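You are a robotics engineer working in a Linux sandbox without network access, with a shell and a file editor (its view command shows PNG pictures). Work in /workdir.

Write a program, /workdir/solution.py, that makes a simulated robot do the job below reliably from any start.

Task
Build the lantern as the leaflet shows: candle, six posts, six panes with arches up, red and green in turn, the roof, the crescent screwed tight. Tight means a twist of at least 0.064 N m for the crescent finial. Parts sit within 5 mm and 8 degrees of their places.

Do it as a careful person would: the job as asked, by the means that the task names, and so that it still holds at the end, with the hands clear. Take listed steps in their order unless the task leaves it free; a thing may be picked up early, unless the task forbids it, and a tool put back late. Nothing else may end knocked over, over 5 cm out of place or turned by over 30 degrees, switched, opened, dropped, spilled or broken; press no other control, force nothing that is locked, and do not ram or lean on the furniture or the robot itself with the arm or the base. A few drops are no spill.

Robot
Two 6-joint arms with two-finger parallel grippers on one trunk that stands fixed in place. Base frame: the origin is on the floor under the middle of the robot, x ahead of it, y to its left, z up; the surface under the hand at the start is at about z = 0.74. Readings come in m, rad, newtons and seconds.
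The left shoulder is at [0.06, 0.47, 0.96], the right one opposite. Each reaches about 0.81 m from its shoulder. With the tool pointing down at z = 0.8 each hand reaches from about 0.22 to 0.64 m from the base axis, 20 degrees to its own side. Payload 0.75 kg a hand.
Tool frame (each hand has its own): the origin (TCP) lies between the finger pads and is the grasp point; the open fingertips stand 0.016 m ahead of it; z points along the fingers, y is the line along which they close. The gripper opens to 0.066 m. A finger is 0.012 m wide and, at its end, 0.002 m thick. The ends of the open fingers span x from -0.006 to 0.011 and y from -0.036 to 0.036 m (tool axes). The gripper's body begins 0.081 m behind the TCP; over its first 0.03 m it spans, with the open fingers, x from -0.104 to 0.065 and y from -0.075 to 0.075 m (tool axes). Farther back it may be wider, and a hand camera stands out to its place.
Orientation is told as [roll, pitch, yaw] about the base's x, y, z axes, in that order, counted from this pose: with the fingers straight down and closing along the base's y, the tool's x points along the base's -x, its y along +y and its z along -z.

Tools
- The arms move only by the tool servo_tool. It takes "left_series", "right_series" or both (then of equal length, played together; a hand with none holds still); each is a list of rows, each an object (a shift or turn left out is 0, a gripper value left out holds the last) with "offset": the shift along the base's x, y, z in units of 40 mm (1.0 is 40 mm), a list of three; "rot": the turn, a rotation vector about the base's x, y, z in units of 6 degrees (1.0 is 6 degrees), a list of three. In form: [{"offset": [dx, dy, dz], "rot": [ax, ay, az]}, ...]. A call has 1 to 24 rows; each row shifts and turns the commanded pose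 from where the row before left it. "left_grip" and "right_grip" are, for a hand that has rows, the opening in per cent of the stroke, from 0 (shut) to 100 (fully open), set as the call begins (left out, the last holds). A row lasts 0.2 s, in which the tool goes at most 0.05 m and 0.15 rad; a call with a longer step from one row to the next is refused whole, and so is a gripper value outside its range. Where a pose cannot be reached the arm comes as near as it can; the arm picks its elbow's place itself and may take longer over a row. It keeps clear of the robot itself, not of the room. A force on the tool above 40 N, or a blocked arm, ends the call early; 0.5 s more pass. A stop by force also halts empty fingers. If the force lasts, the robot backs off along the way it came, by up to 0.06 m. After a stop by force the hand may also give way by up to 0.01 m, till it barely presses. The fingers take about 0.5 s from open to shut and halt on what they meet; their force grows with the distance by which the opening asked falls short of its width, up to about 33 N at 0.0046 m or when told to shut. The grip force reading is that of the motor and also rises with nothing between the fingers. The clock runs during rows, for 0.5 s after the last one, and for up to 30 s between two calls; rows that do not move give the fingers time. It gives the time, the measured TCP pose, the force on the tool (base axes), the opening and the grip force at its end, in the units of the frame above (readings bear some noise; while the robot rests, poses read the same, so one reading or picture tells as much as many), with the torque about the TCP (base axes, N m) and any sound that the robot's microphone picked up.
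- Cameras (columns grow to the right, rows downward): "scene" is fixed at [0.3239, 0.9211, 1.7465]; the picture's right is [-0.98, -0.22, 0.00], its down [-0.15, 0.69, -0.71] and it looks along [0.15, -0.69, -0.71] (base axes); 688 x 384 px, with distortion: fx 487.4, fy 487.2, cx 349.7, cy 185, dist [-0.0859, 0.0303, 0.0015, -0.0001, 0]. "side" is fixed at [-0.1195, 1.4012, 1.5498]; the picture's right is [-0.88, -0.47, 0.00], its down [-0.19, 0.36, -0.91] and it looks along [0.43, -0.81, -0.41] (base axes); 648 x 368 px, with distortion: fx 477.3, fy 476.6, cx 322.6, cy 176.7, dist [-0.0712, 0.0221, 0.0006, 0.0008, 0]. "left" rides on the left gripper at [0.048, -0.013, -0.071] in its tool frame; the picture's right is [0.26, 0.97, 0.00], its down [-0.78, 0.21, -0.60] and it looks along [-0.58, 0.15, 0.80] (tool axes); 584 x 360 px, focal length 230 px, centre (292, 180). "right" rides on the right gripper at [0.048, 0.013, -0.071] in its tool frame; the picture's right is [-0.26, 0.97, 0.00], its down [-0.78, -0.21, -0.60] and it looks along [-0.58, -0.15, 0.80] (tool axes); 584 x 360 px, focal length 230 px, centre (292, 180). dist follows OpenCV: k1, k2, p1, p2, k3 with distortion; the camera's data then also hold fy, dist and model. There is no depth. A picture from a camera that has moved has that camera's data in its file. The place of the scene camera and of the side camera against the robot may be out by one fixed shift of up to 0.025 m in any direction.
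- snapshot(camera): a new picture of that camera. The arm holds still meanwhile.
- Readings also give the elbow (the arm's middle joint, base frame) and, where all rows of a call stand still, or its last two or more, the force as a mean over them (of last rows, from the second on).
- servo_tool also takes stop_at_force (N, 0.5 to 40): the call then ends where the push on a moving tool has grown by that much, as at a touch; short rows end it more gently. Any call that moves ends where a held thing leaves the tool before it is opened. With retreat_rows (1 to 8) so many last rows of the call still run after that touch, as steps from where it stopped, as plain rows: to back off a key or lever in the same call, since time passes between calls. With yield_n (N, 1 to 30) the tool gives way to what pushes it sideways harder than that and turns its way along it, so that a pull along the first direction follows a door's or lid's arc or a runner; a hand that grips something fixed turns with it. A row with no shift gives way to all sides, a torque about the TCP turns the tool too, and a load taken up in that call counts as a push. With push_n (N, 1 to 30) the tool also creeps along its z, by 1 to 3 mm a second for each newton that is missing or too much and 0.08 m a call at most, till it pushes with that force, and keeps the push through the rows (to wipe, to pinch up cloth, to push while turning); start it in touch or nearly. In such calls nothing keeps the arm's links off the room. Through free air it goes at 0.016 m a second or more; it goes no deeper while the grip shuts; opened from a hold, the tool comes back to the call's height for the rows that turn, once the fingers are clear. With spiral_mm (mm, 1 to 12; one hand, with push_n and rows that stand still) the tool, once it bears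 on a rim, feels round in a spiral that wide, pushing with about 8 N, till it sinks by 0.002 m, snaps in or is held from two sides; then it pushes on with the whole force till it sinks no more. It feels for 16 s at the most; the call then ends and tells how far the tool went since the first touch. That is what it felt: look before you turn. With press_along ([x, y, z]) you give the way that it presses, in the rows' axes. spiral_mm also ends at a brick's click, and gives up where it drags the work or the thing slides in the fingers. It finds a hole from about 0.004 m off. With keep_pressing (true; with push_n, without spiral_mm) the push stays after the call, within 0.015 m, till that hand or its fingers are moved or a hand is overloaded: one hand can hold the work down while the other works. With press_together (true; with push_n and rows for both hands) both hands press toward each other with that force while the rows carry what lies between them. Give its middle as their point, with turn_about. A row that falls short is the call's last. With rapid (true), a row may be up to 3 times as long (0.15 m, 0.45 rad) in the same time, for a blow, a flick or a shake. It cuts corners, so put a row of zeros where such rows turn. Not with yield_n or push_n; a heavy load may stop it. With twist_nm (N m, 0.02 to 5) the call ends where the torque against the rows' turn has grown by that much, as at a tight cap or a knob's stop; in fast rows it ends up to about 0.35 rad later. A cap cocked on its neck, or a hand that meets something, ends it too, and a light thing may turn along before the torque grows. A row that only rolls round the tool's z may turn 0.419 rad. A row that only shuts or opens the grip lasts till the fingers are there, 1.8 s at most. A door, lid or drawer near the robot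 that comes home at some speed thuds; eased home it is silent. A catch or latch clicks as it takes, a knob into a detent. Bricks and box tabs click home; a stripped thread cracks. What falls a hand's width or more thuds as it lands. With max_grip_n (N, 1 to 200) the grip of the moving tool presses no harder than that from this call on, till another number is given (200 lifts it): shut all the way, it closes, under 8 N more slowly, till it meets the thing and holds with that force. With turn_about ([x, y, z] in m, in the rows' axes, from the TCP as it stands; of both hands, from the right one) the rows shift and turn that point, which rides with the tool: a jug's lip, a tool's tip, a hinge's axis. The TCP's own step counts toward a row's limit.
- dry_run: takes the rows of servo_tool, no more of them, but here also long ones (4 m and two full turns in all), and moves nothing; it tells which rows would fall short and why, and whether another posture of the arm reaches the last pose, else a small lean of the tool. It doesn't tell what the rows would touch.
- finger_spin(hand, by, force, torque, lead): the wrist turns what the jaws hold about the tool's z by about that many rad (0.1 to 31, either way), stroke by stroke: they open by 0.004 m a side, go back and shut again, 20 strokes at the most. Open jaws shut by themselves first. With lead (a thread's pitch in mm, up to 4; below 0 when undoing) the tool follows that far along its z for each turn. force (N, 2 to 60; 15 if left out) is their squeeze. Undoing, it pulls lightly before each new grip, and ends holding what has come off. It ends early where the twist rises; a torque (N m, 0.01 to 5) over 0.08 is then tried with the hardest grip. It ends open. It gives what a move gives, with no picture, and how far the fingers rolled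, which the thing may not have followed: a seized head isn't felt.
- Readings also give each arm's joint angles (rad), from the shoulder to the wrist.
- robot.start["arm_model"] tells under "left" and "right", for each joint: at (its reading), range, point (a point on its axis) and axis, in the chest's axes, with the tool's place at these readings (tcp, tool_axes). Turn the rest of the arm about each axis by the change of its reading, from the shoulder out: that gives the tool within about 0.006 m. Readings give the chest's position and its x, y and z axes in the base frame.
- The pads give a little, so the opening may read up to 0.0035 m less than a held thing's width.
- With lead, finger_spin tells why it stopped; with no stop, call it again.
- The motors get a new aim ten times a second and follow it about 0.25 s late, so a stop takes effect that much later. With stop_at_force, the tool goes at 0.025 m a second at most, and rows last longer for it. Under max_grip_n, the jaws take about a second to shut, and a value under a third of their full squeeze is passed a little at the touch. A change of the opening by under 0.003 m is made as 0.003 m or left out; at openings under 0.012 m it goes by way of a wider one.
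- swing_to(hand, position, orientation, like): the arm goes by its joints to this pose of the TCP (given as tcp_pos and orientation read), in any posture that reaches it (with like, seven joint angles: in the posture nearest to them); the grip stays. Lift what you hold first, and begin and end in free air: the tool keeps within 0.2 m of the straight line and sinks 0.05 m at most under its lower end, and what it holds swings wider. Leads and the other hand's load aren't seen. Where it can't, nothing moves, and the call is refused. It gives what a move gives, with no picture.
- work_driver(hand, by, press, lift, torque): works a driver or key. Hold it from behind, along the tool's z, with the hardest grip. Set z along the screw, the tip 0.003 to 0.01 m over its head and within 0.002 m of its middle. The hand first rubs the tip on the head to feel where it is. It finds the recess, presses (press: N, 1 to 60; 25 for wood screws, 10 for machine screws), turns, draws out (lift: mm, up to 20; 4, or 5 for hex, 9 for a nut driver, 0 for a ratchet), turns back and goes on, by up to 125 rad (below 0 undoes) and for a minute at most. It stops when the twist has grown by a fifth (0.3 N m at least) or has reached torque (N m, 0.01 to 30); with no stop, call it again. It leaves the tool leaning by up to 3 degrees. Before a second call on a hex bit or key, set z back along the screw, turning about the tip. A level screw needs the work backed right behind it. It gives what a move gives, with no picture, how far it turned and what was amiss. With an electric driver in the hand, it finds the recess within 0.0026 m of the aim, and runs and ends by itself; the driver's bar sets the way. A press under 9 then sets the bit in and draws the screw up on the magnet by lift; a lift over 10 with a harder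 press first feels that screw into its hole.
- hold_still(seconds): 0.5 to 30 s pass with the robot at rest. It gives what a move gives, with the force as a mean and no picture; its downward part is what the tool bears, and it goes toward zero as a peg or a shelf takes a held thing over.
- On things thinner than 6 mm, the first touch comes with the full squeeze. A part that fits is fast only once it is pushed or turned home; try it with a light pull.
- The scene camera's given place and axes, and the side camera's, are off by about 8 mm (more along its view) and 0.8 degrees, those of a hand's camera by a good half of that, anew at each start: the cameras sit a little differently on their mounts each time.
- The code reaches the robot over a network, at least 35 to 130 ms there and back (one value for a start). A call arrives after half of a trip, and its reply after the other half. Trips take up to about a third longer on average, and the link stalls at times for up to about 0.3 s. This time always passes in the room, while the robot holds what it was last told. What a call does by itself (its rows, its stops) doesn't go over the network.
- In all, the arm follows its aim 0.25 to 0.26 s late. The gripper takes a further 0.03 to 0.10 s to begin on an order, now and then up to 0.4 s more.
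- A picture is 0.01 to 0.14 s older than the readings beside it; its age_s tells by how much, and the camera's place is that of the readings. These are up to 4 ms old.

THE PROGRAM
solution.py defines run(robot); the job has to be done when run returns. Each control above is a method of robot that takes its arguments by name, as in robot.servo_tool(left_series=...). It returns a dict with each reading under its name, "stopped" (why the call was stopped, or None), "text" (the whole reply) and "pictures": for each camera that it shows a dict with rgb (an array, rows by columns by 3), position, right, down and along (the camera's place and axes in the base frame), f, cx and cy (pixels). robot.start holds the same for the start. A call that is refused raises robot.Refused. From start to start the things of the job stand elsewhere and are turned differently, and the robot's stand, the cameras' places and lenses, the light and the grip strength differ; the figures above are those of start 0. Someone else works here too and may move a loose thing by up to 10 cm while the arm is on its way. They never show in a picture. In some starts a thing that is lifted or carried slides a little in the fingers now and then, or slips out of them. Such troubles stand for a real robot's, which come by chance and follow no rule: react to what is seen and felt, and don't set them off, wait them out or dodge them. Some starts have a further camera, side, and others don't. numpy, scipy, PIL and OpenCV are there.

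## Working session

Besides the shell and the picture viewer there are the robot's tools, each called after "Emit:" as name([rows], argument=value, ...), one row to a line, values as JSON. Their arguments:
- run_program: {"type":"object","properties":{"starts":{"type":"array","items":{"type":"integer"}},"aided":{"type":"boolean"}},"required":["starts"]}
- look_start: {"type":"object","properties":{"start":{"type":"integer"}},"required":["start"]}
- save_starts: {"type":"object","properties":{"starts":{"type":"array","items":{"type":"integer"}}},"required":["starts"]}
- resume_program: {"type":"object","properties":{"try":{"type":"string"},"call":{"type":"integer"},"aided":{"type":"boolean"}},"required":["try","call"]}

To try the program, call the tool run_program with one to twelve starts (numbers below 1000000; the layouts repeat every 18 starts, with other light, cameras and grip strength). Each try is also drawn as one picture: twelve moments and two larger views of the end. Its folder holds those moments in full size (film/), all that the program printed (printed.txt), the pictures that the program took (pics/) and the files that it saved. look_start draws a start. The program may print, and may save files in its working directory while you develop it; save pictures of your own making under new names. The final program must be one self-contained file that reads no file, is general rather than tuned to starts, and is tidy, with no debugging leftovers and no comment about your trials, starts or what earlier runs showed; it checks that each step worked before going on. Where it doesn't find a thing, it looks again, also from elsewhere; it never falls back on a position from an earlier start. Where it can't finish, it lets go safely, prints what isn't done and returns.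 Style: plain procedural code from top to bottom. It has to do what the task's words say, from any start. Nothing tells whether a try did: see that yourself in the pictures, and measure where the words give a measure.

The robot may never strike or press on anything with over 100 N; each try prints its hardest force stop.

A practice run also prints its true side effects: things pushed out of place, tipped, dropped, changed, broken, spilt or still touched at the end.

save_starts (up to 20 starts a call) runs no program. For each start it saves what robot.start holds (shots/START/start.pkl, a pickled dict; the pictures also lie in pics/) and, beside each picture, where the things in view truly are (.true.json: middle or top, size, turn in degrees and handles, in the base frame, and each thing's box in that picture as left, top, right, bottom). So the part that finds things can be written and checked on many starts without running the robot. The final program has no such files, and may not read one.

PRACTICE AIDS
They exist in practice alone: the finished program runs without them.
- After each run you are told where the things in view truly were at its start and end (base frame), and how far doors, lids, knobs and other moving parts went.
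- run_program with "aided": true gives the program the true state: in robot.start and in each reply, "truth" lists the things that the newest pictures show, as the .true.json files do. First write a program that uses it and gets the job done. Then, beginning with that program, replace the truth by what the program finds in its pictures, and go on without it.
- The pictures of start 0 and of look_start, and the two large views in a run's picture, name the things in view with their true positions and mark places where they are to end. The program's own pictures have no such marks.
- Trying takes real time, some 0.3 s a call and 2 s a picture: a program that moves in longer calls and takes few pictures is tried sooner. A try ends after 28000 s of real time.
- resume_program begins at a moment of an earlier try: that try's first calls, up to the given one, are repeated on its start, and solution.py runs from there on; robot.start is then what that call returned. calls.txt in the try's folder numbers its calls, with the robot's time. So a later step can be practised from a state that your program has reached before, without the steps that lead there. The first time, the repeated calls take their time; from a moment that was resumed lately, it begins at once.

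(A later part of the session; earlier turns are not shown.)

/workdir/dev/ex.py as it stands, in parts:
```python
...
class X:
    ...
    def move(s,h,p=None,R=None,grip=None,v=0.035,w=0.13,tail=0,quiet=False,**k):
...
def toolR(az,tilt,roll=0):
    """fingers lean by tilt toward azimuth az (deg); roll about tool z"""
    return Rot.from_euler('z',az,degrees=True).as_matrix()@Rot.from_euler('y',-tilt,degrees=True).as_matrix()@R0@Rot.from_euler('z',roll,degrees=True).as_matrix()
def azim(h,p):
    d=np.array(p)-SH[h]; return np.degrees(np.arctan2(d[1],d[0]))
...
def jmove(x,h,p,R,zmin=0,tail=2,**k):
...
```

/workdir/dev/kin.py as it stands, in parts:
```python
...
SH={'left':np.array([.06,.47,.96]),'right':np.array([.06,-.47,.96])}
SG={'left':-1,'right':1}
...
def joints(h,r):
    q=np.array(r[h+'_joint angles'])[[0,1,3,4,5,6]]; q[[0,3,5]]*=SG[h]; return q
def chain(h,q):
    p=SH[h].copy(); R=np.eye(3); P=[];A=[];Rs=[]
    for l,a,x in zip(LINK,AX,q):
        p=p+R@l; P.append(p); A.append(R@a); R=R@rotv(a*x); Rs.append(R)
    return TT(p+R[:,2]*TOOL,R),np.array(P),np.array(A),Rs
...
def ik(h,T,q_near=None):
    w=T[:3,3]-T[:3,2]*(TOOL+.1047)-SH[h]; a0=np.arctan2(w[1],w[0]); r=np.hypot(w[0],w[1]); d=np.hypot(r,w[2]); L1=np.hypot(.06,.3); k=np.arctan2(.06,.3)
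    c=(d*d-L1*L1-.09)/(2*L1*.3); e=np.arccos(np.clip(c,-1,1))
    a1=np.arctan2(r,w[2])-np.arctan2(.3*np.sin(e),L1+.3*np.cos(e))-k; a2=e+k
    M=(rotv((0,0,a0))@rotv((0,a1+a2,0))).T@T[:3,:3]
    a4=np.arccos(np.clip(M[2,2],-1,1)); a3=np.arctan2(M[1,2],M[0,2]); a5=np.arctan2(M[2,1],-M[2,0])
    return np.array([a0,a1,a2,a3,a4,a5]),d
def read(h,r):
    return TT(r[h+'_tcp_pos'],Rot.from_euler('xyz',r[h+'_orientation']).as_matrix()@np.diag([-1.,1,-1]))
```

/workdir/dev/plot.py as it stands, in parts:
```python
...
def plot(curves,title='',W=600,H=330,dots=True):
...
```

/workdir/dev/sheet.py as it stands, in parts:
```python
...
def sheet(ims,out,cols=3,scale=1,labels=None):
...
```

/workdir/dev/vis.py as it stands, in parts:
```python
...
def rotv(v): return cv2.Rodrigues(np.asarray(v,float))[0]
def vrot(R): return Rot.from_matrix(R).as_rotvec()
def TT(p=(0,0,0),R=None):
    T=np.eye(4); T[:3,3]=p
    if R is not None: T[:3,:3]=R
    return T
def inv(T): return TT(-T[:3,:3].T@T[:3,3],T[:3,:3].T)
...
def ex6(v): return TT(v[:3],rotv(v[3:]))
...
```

View /workdir/tmp/a.png

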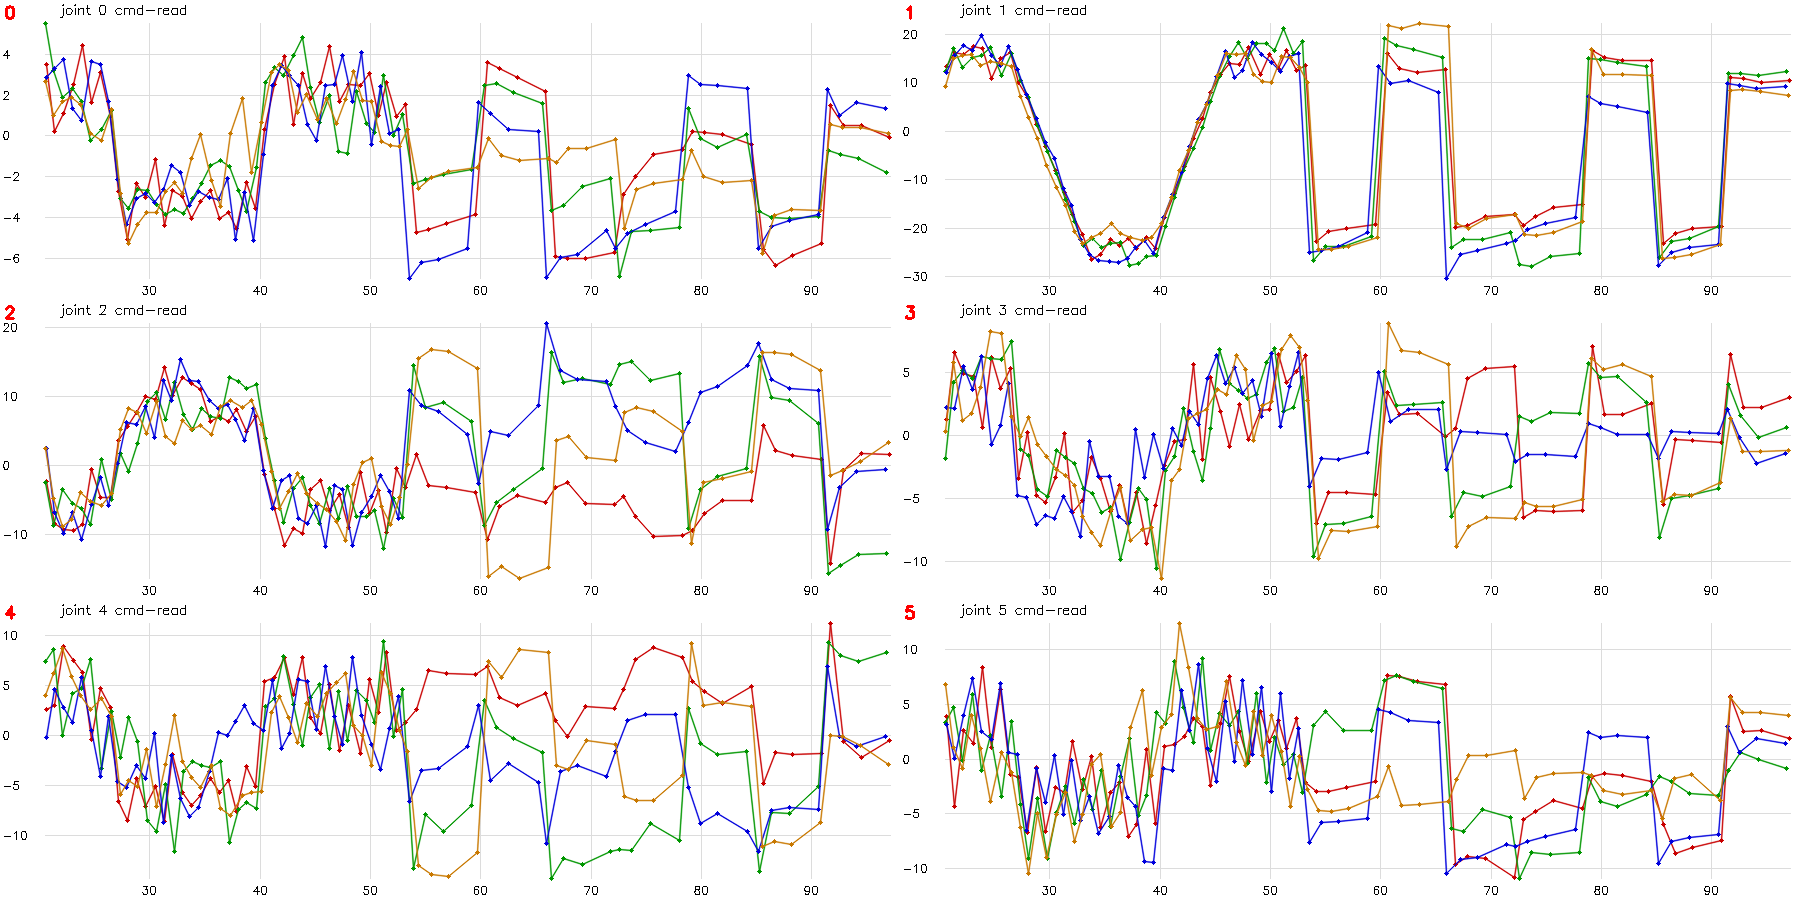

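View /workdir/tmp/b.png

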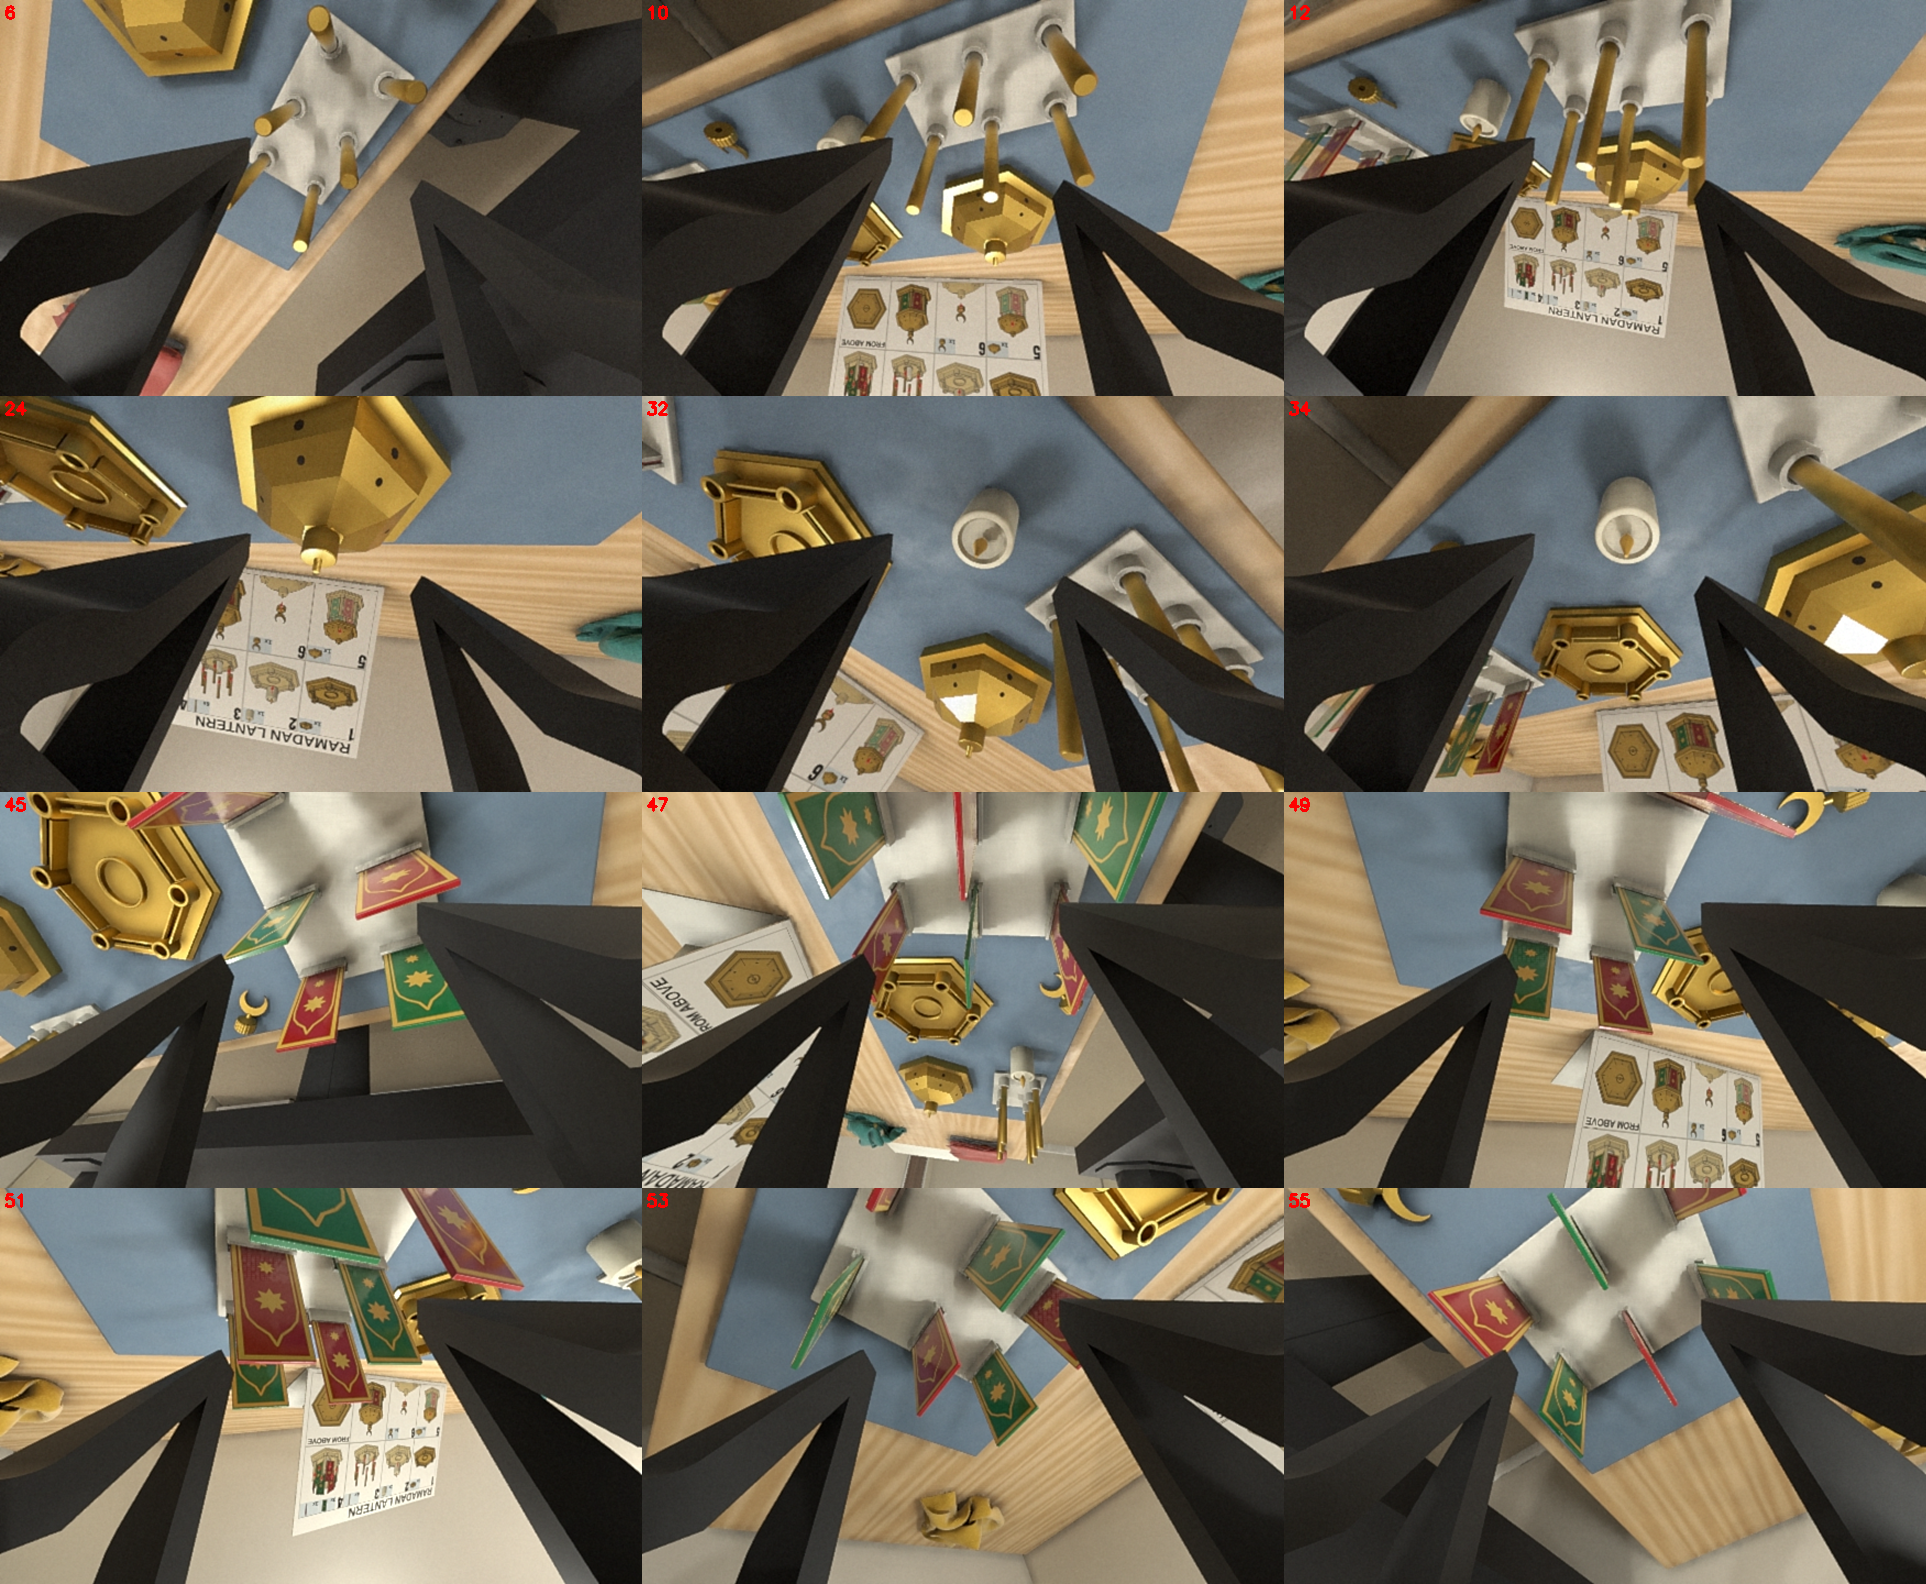

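```bash
cd /workdir; cat > solution.py <<'E'
import sys; sys.path.insert(0,'/workdir/dev')
from ex import *
import kin
def run(robot):
    x=X(robot); rec=[]
    def note(h,tag): rec.append(dict(h=h,tag=tag,cmd=x.cmd[h],r={k:v for k,v in x.r.items() if k not in('pictures','truth','text')}))
    h='left'
    p=np.array([.42,.1,.97]); R=toolR(azim(h,p),10,20)
    jmove(x,h,p,R)
    for i in range(8): x.move(h,tail=0,quiet=True); note(h,'zero')
    for i in range(8): x.move(h,tail=4,quiet=True); note(h,'zero5')
    for st in (.0001,.0005,.002):
        for i in range(16): x.move(h,x.cmd[h][0]+[0,0,-st],quiet=True); note(h,f'dz{st}')
    for i in range(16): x.move(h,x.cmd[h][0]+[0,0,-.002],v=.00041,quiet=True); note(h,'dz2slow')
    for v in (.04,.01,.003):
        for i in range(8):
            x.move(h,p+[0,0,.04],quiet=True); x.move(h,p,v=v,quiet=True); note(h,f'rep{v}')
    for i in range(12):
        x.move(h,p+[0,0,.04],quiet=True); x.move(h,p,stop_at_force=30,quiet=True); note(h,f'repstop')
    for i in range(24): x.move(h,x.cmd[h][0]+[.0003,.0004,0],quiet=True); note(h,'side')
    pickle.dump(rec,open('rec.pkl','wb'))
E
```

```text
(no output)
```

Emit:
run_program(starts=[5])

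```text
start 5: the program ran to its end; ended at 222 s after 179 calls; force stops 0; side effects: none; picture: runs/006_start5/film.png
truly, at the start (base frame, m): lantern base middle [0.528, 0.005, 0.768], turned -177.0 degrees; battery candle middle [0.381, 0.125, 0.785], turned 152.0 degrees; brass post middle [0.345, 0.34, 0.817], turned -90.0 degrees; red pane middle [0.378, -0.148, 0.816], turned -90.0 degrees; brass post middle [0.345, 0.28, 0.817], turned -90.0 degrees; green pane middle [0.453, -0.148, 0.816], turned -90.0 degrees; brass post middle [0.345, 0.22, 0.817], turned -90.0 degrees; red pane middle [0.528, -0.147, 0.816], turned -90.0 degrees; brass post middle [0.405, 0.34, 0.817], turned -90.0 degrees; green pane middle [0.378, -0.233, 0.816], turned -90.0 degrees; brass post middle [0.405, 0.28, 0.817], turned -90.0 degrees; red pane middle [0.453, -0.233, 0.816], turned -90.0 degrees; brass post middle [0.405, 0.22, 0.817], turned -90.0 degrees; green pane middle [0.528, -0.232, 0.816], turned -90.0 degrees; lantern roof middle [0.547, 0.25, 0.796], turned 97.0 degrees; crescent finial middle [0.351, -0.035, 0.761], turned 48.0 degrees
truly, at the end (base frame, m): lantern base middle [0.528, 0.005, 0.768], turned -177.0 degrees; battery candle middle [0.381, 0.125, 0.785], turned 152.0 degrees; brass post middle [0.345, 0.34, 0.817], turned -90.0 degrees; red pane middle [0.378, -0.148, 0.816], turned -90.0 degrees; brass post middle [0.345, 0.28, 0.817], turned -90.0 degrees; green pane middle [0.453, -0.148, 0.816], turned -90.0 degrees; brass post middle [0.345, 0.22, 0.817], turned -90.0 degrees; red pane middle [0.528, -0.147, 0.816], turned -90.0 degrees; brass post middle [0.405, 0.34, 0.817], turned -90.0 degrees; green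 pane middle [0.378, -0.233, 0.816], turned -90.0 degrees; brass post middle [0.405, 0.28, 0.817], turned -90.0 degrees; red pane middle [0.453, -0.233, 0.816], turned -90.0 degrees; brass post middle [0.405, 0.22, 0.817], turned -90.0 degrees; green pane middle [0.528, -0.232, 0.816], turned -90.0 degrees; lantern roof middle [0.547, 0.25, 0.796], turned 97.0 degrees; crescent finial middle [0.351, -0.035, 0.761], turned 48.0 degrees
```

```bash
cd /workdir/dev; cat > t6.py <<'E'
from kin import *; import pickle,glob; from plot import plot; from sheet import sheet
R=pickle.load(open(sorted(glob.glob('/workdir/runs/*/rec.pkl'))[-1],'rb')); h='left'
e=np.array([np.r_[read(h,r['r'])[:3,3]-r['cmd'][0],vrot(read(h,r['r'])[:3,:3]@r['cmd'][1].T)] for r in R])*1e3
eq=np.array([ik(h,TT(*r['cmd']))[0]-ik(h,read(h,r['r']))[0] for r in R])*1e3
i=np.arange(len(R)); print([(k,r['tag']) for k,r in enumerate(R) if k==0 or R[k-1]['tag']!=r['tag']])
sheet([plot([(i,e[:,j]) for j in range(3)],'xyz',W=1500,H=300),plot([(i,e[:,j]) for j in range(3,6)],'rot',W=1500,H=300),plot([(i,eq[:,j]) for j in range(3)],'q012',W=1500,H=300)],'/workdir/tmp/a.png',1)
E
python3 t6.py
```

```text
[(0, 'zero'), (8, 'zero5'), (16, 'dz0.0001'), (32, 'dz0.0005'), (48, 'dz0.002'), (64, 'dz2slow'), (80, 'rep0.04'), (88, 'rep0.01'), (96, 'rep0.003'), (104, 'repstop'), (116, 'side')]
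```

View /workdir/tmp/a.png

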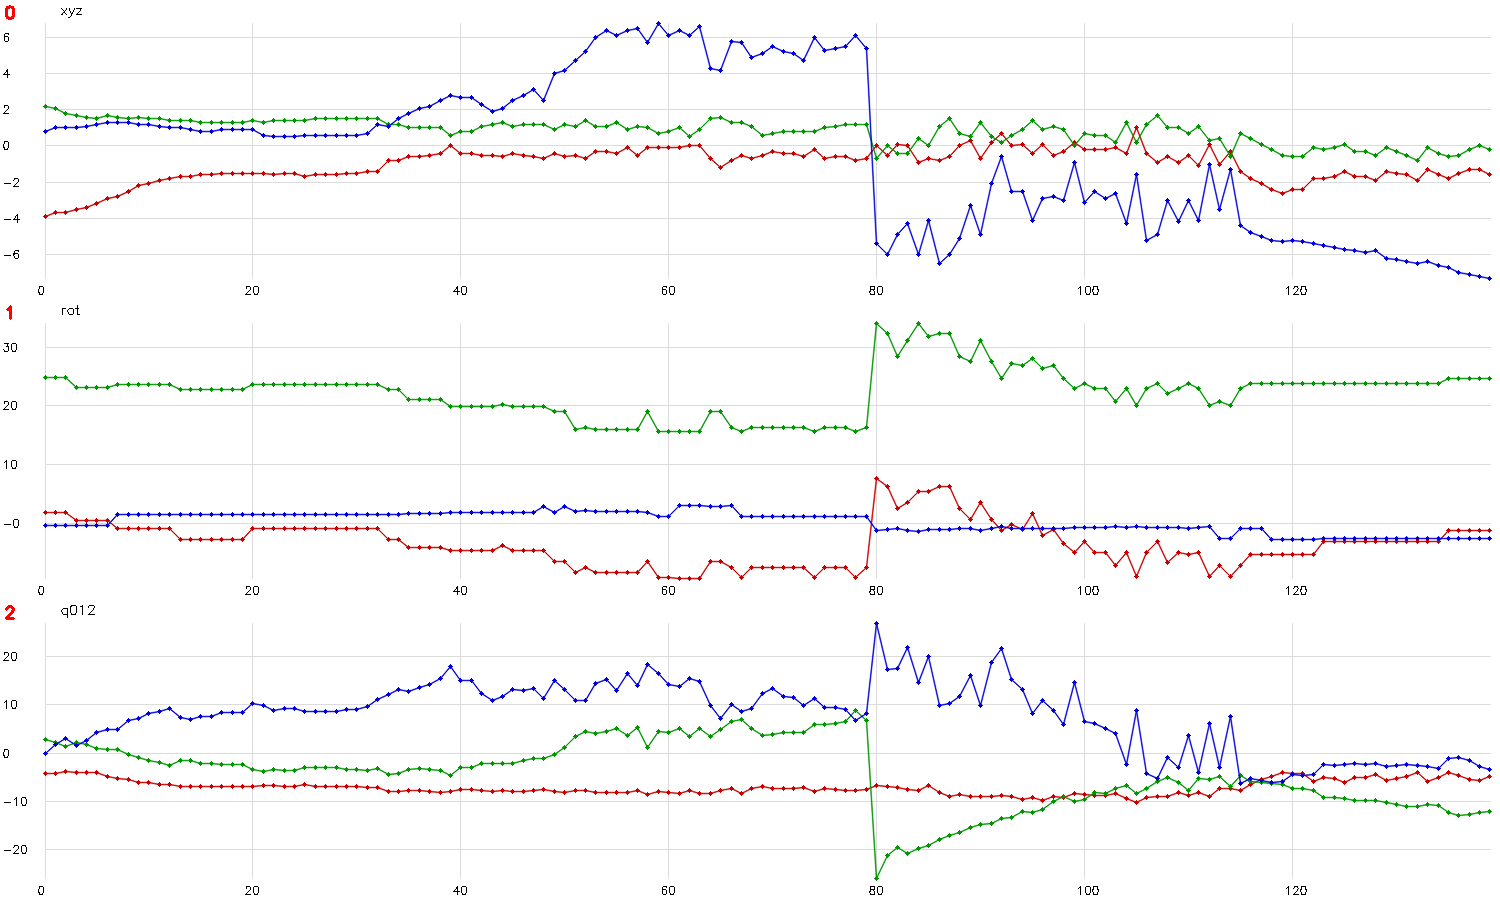

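```bash
cd /workdir/dev; cat >> kin.py <<'E'
def mount(h):
    s=SG[h]; r=np.array([-.2563*s,.9666,0]); a=np.array([-.5767,-.153*s,.8025]); a/=np.linalg.norm(a); r-=a*(r@a); r/=np.linalg.norm(r)
    return TT((.048,.0127*s,-.0707),np.array([r,np.cross(a,r),a]).T)
E
cat > t7.py <<'E'
from kin import *; import pickle,sys
from scipy.optimize import least_squares
for run in ['004_start7','004_start9','004_start3']:
  D=pickle.load(open(f'/workdir/tmp/{run}.pkl','rb'))
  for h in SH:
    O=[o for o in D if o['h']==h]
    def res(x):
        out=[]
        for o in O:
            T=read(h,o['r']); C=o['cam']@inv(mount(h)@ex6(x[:6])); out.append(np.r_[T[:3,3]-C[:3,3]-x[6:9],vrot(T[:3,:3]@C[:3,:3].T)-x[9:12]])
        return np.array(out)
    s=least_squares(lambda x:(res(x)*[1,1,1,.1,.1,.1]).ravel(),np.zeros(12)); print(run,h,'tcp-cam',(s.x*1e3).round(2),'sd',(res(s.x).std(0)*1e3).round(2))
    e=np.array([joints(h,o['r'])-ik(h,o['cam']@inv(mount(h)@ex6(s.x[:6])))[0] for o in O])*1e3; print('    q-qcam',e.mean(0).round(2),e.std(0).round(2))
    if run[-1]=='7': M=mount(h)@ex6(s.x[:6]); print(np.round(M,5))
E
python3 t7.py; python3 - <<'E'
import pickle,cv2; from sheet import sheet
log=pickle.load(open('/workdir/runs/005_start5/log.pkl','rb')); l2=pickle.load(open('/workdir/runs/005_start10/log.pkl','rb'))
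def z(e,x0,y0,w,h,s): return cv2.resize(e['pic']['rgb'][y0:y0+h,x0:x0+w],None,fx=s,fy=s,interpolation=cv2.INTER_CUBIC)
sheet([z(log[24],200,0,220,170,3),z(log[34],220,40,220,170,3),z(log[12],200,0,220,170,3),z(log[49],170,20,220,170,3),z(l2[59],190,20,220,170,3),z(l2[63],190,20,220,170,3)],'/workdir/tmp/b.png',3)
E
```

```text
004_start7 left tcp-cam [ 0.07  0.13 -0.32 -0.18 -0.3   0.44 -1.15  0.69  0.3   1.3  -0.36 -1.49] sd [0.14 0.16 0.17 0.67 0.54 0.62]
    q-qcam [-1.24 -2.79  3.57  1.29  0.27  0.64] [0.97 1.19 2.79 1.03 1.91 1.14]
[[ 0.2558 -0.7757 -0.5769  0.0481]
 [ 0.9667  0.2052  0.1527 -0.0127]
 [-0.0001 -0.5968  0.8024 -0.071 ]
 [ 0.      0.      0.      1.    ]]
004_start7 right tcp-cam [ 0.1   0.14 -0.25 -0.23  0.13 -0.08  1.33  0.69  0.23  1.35 -0.21 -1.51] sd [0.15 0.16 0.16 0.58 0.72 0.58]
    q-qcam [-1.24  5.83 -9.05  0.69  2.43 -0.85] [0.95 1.51 2.79 0.98 1.82 1.75]
[[-0.2562 -0.7756 -0.5769  0.048 ]
 [ 0.9666 -0.2056 -0.1529  0.0128]
 [ 0.     -0.5968  0.8024 -0.071 ]
 [ 0.      0.      0.      1.    ]]
004_start9 left tcp-cam [ 0.09  0.04 -0.21 -0.04 -0.54  0.38  0.87  0.05  0.12  1.67 -0.87 -1.05] sd [0.18 0.16 0.17 0.64 0.63 0.65]
    q-qcam [ 0.97  3.65 -5.95  1.28  2.8   2.73] [0.78 1.2  1.94 1.47 1.49 1.74]
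004_start9 right tcp-cam [ 0.08  0.01 -0.12  0.09  0.57 -0.56 -0.51 -0.7   0.01  1.58 -0.65 -0.45] sd [0.14 0.13 0.15 0.66 0.75 0.59]
    q-qcam [-0.1  -2.65  5.09 -0.01 -3.44 -0.17] [0.63 1.4  2.48 1.34 1.91 1.67]
004_start3 left tcp-cam [ 0.01  0.06 -0.19 -0.04 -0.69  0.92 -0.51  0.9   0.07  1.15  0.63 -0.52] sd [0.18 0.16 0.2  0.53 0.62 0.75]
    q-qcam [ 0.33 -1.29  2.03  0.27  0.73  1.38] [0.6  1.12 1.84 1.34 1.13 1.04]
004_start3 right tcp-cam [-0.    0.13 -0.29 -0.04  0.02  0.18  1.03 -0.12  0.13  1.05  0.75 -0.21] sd [0.14 0.16 0.13 0.61 0.61 0.62]
    q-qcam [-2.38  3.55 -5.77  1.96  1.99 -3.26] [0.86 1.5  2.78 1.3  2.08 1.7 ]
```

View /workdir/tmp/b.png

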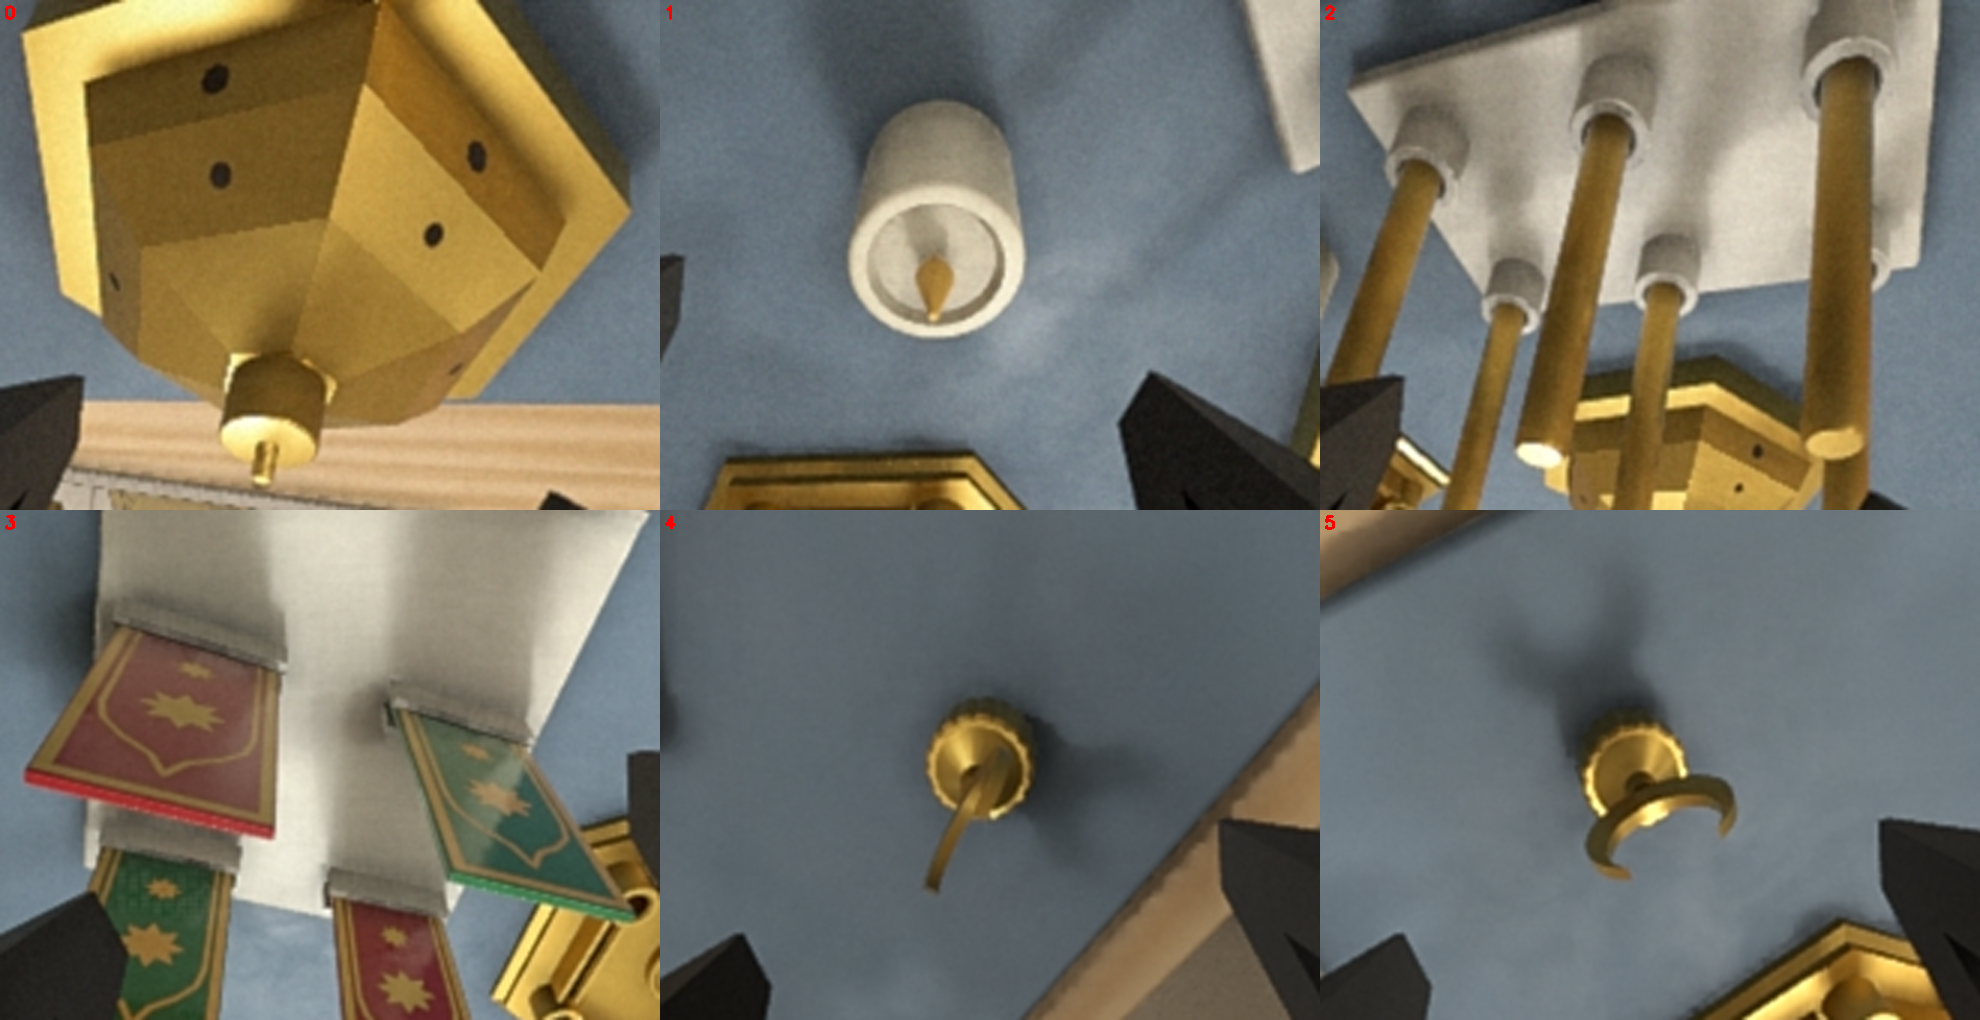

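```bash
cd /workdir/dev; cat > t8.py <<'E'
from kin import *; import pickle,sys; from plot import plot; from sheet import sheet
from scipy.optimize import least_squares
ims=[[] for _ in range(6)]
for run in ['004_start7','004_start9']:
  D=pickle.load(open(f'/workdir/tmp/{run}.pkl','rb'))
  for h in SH:
    O=[o for o in D if o['h']==h]
    for o in O:
        q=joints(h,o['r']); T,P,A,_=chain(h,q); J=np.c_[np.cross(A,T[:3,3]-P),A]
        o['tau']=J@np.r_[o['r'][h+'_mean force'],o['r'][h+'_moment']]; o['q']=ik(h,read(h,o['r']))[0]
    tau=np.array([o['tau'] for o in O])
    def E(x): return np.array([ik(h,TT(o['cmd'][h][0]+x[:3],o['cmd'][h][1]@rotv(x[3:6])))[0]-o['q'] for o in O])
    s=least_squares(lambda x:(E(x)+tau*x[6:12]).ravel(),np.zeros(12),loss='soft_l1',f_scale=.005); x=s.x; e=E(x)
    print(run,h,'off',(x[:6]*1e3).round(1),'mrad/Nm',(x[6:]*1e3).round(1),'res',((e+tau*x[6:]).std(0)*1e3).round(1),'mean',(e.mean(0)*1e3).round(1))
    for j in range(6): ims[j].append((tau[:,j],e[:,j]*1e3,0))
sheet([plot(c,f'joint {j}: cmd-read vs torque') for j,c in enumerate(ims)],'/workdir/tmp/a.png',3)
E
python3 t8.py
```

```text
004_start7 left off [ -0.7   1.1  10.5  19.4 -10.    2.2] mrad/Nm [ 1.4  5.7  1.6  6.7 -0.4 -4.7] res [ 3.5 19.7  7.4  6.8  5.9  6.1] mean [  0.1 -22.3  -4.7   0.3  -2.4   0.4]
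004_start7 right off [ -0.8  -0.5   7.6 -15.6  -6.2   3.6] mrad/Nm [  2.3   5.7   2.3   6.1  -1.2 -32.9] res [ 3.6 20.   8.6  5.5  7.   5.6] mean [ -0.4 -23.8  -6.3  -0.1  -3.8   0.4]
004_start9 left off [-1.8  1.7  6.4 13.3 -8.2 -0.3] mrad/Nm [  0.7   3.4   1.6 -11.7  -0.9  18.6] res [ 3.6 17.6  6.6  5.8  6.5  6.3] mean [ -0.5 -18.2  -5.2  -0.5  -4.3   0.5]
004_start9 right off [  0.2  -0.5   7.8 -14.5 -10.    0.8] mrad/Nm [ 1.6  8.7  2.1  8.5 -1.5 13.1] res [ 3.2 21.3  8.1  4.6  6.3  6.1] mean [  0.1 -23.5  -4.3  -0.2  -2.    0.2]
```

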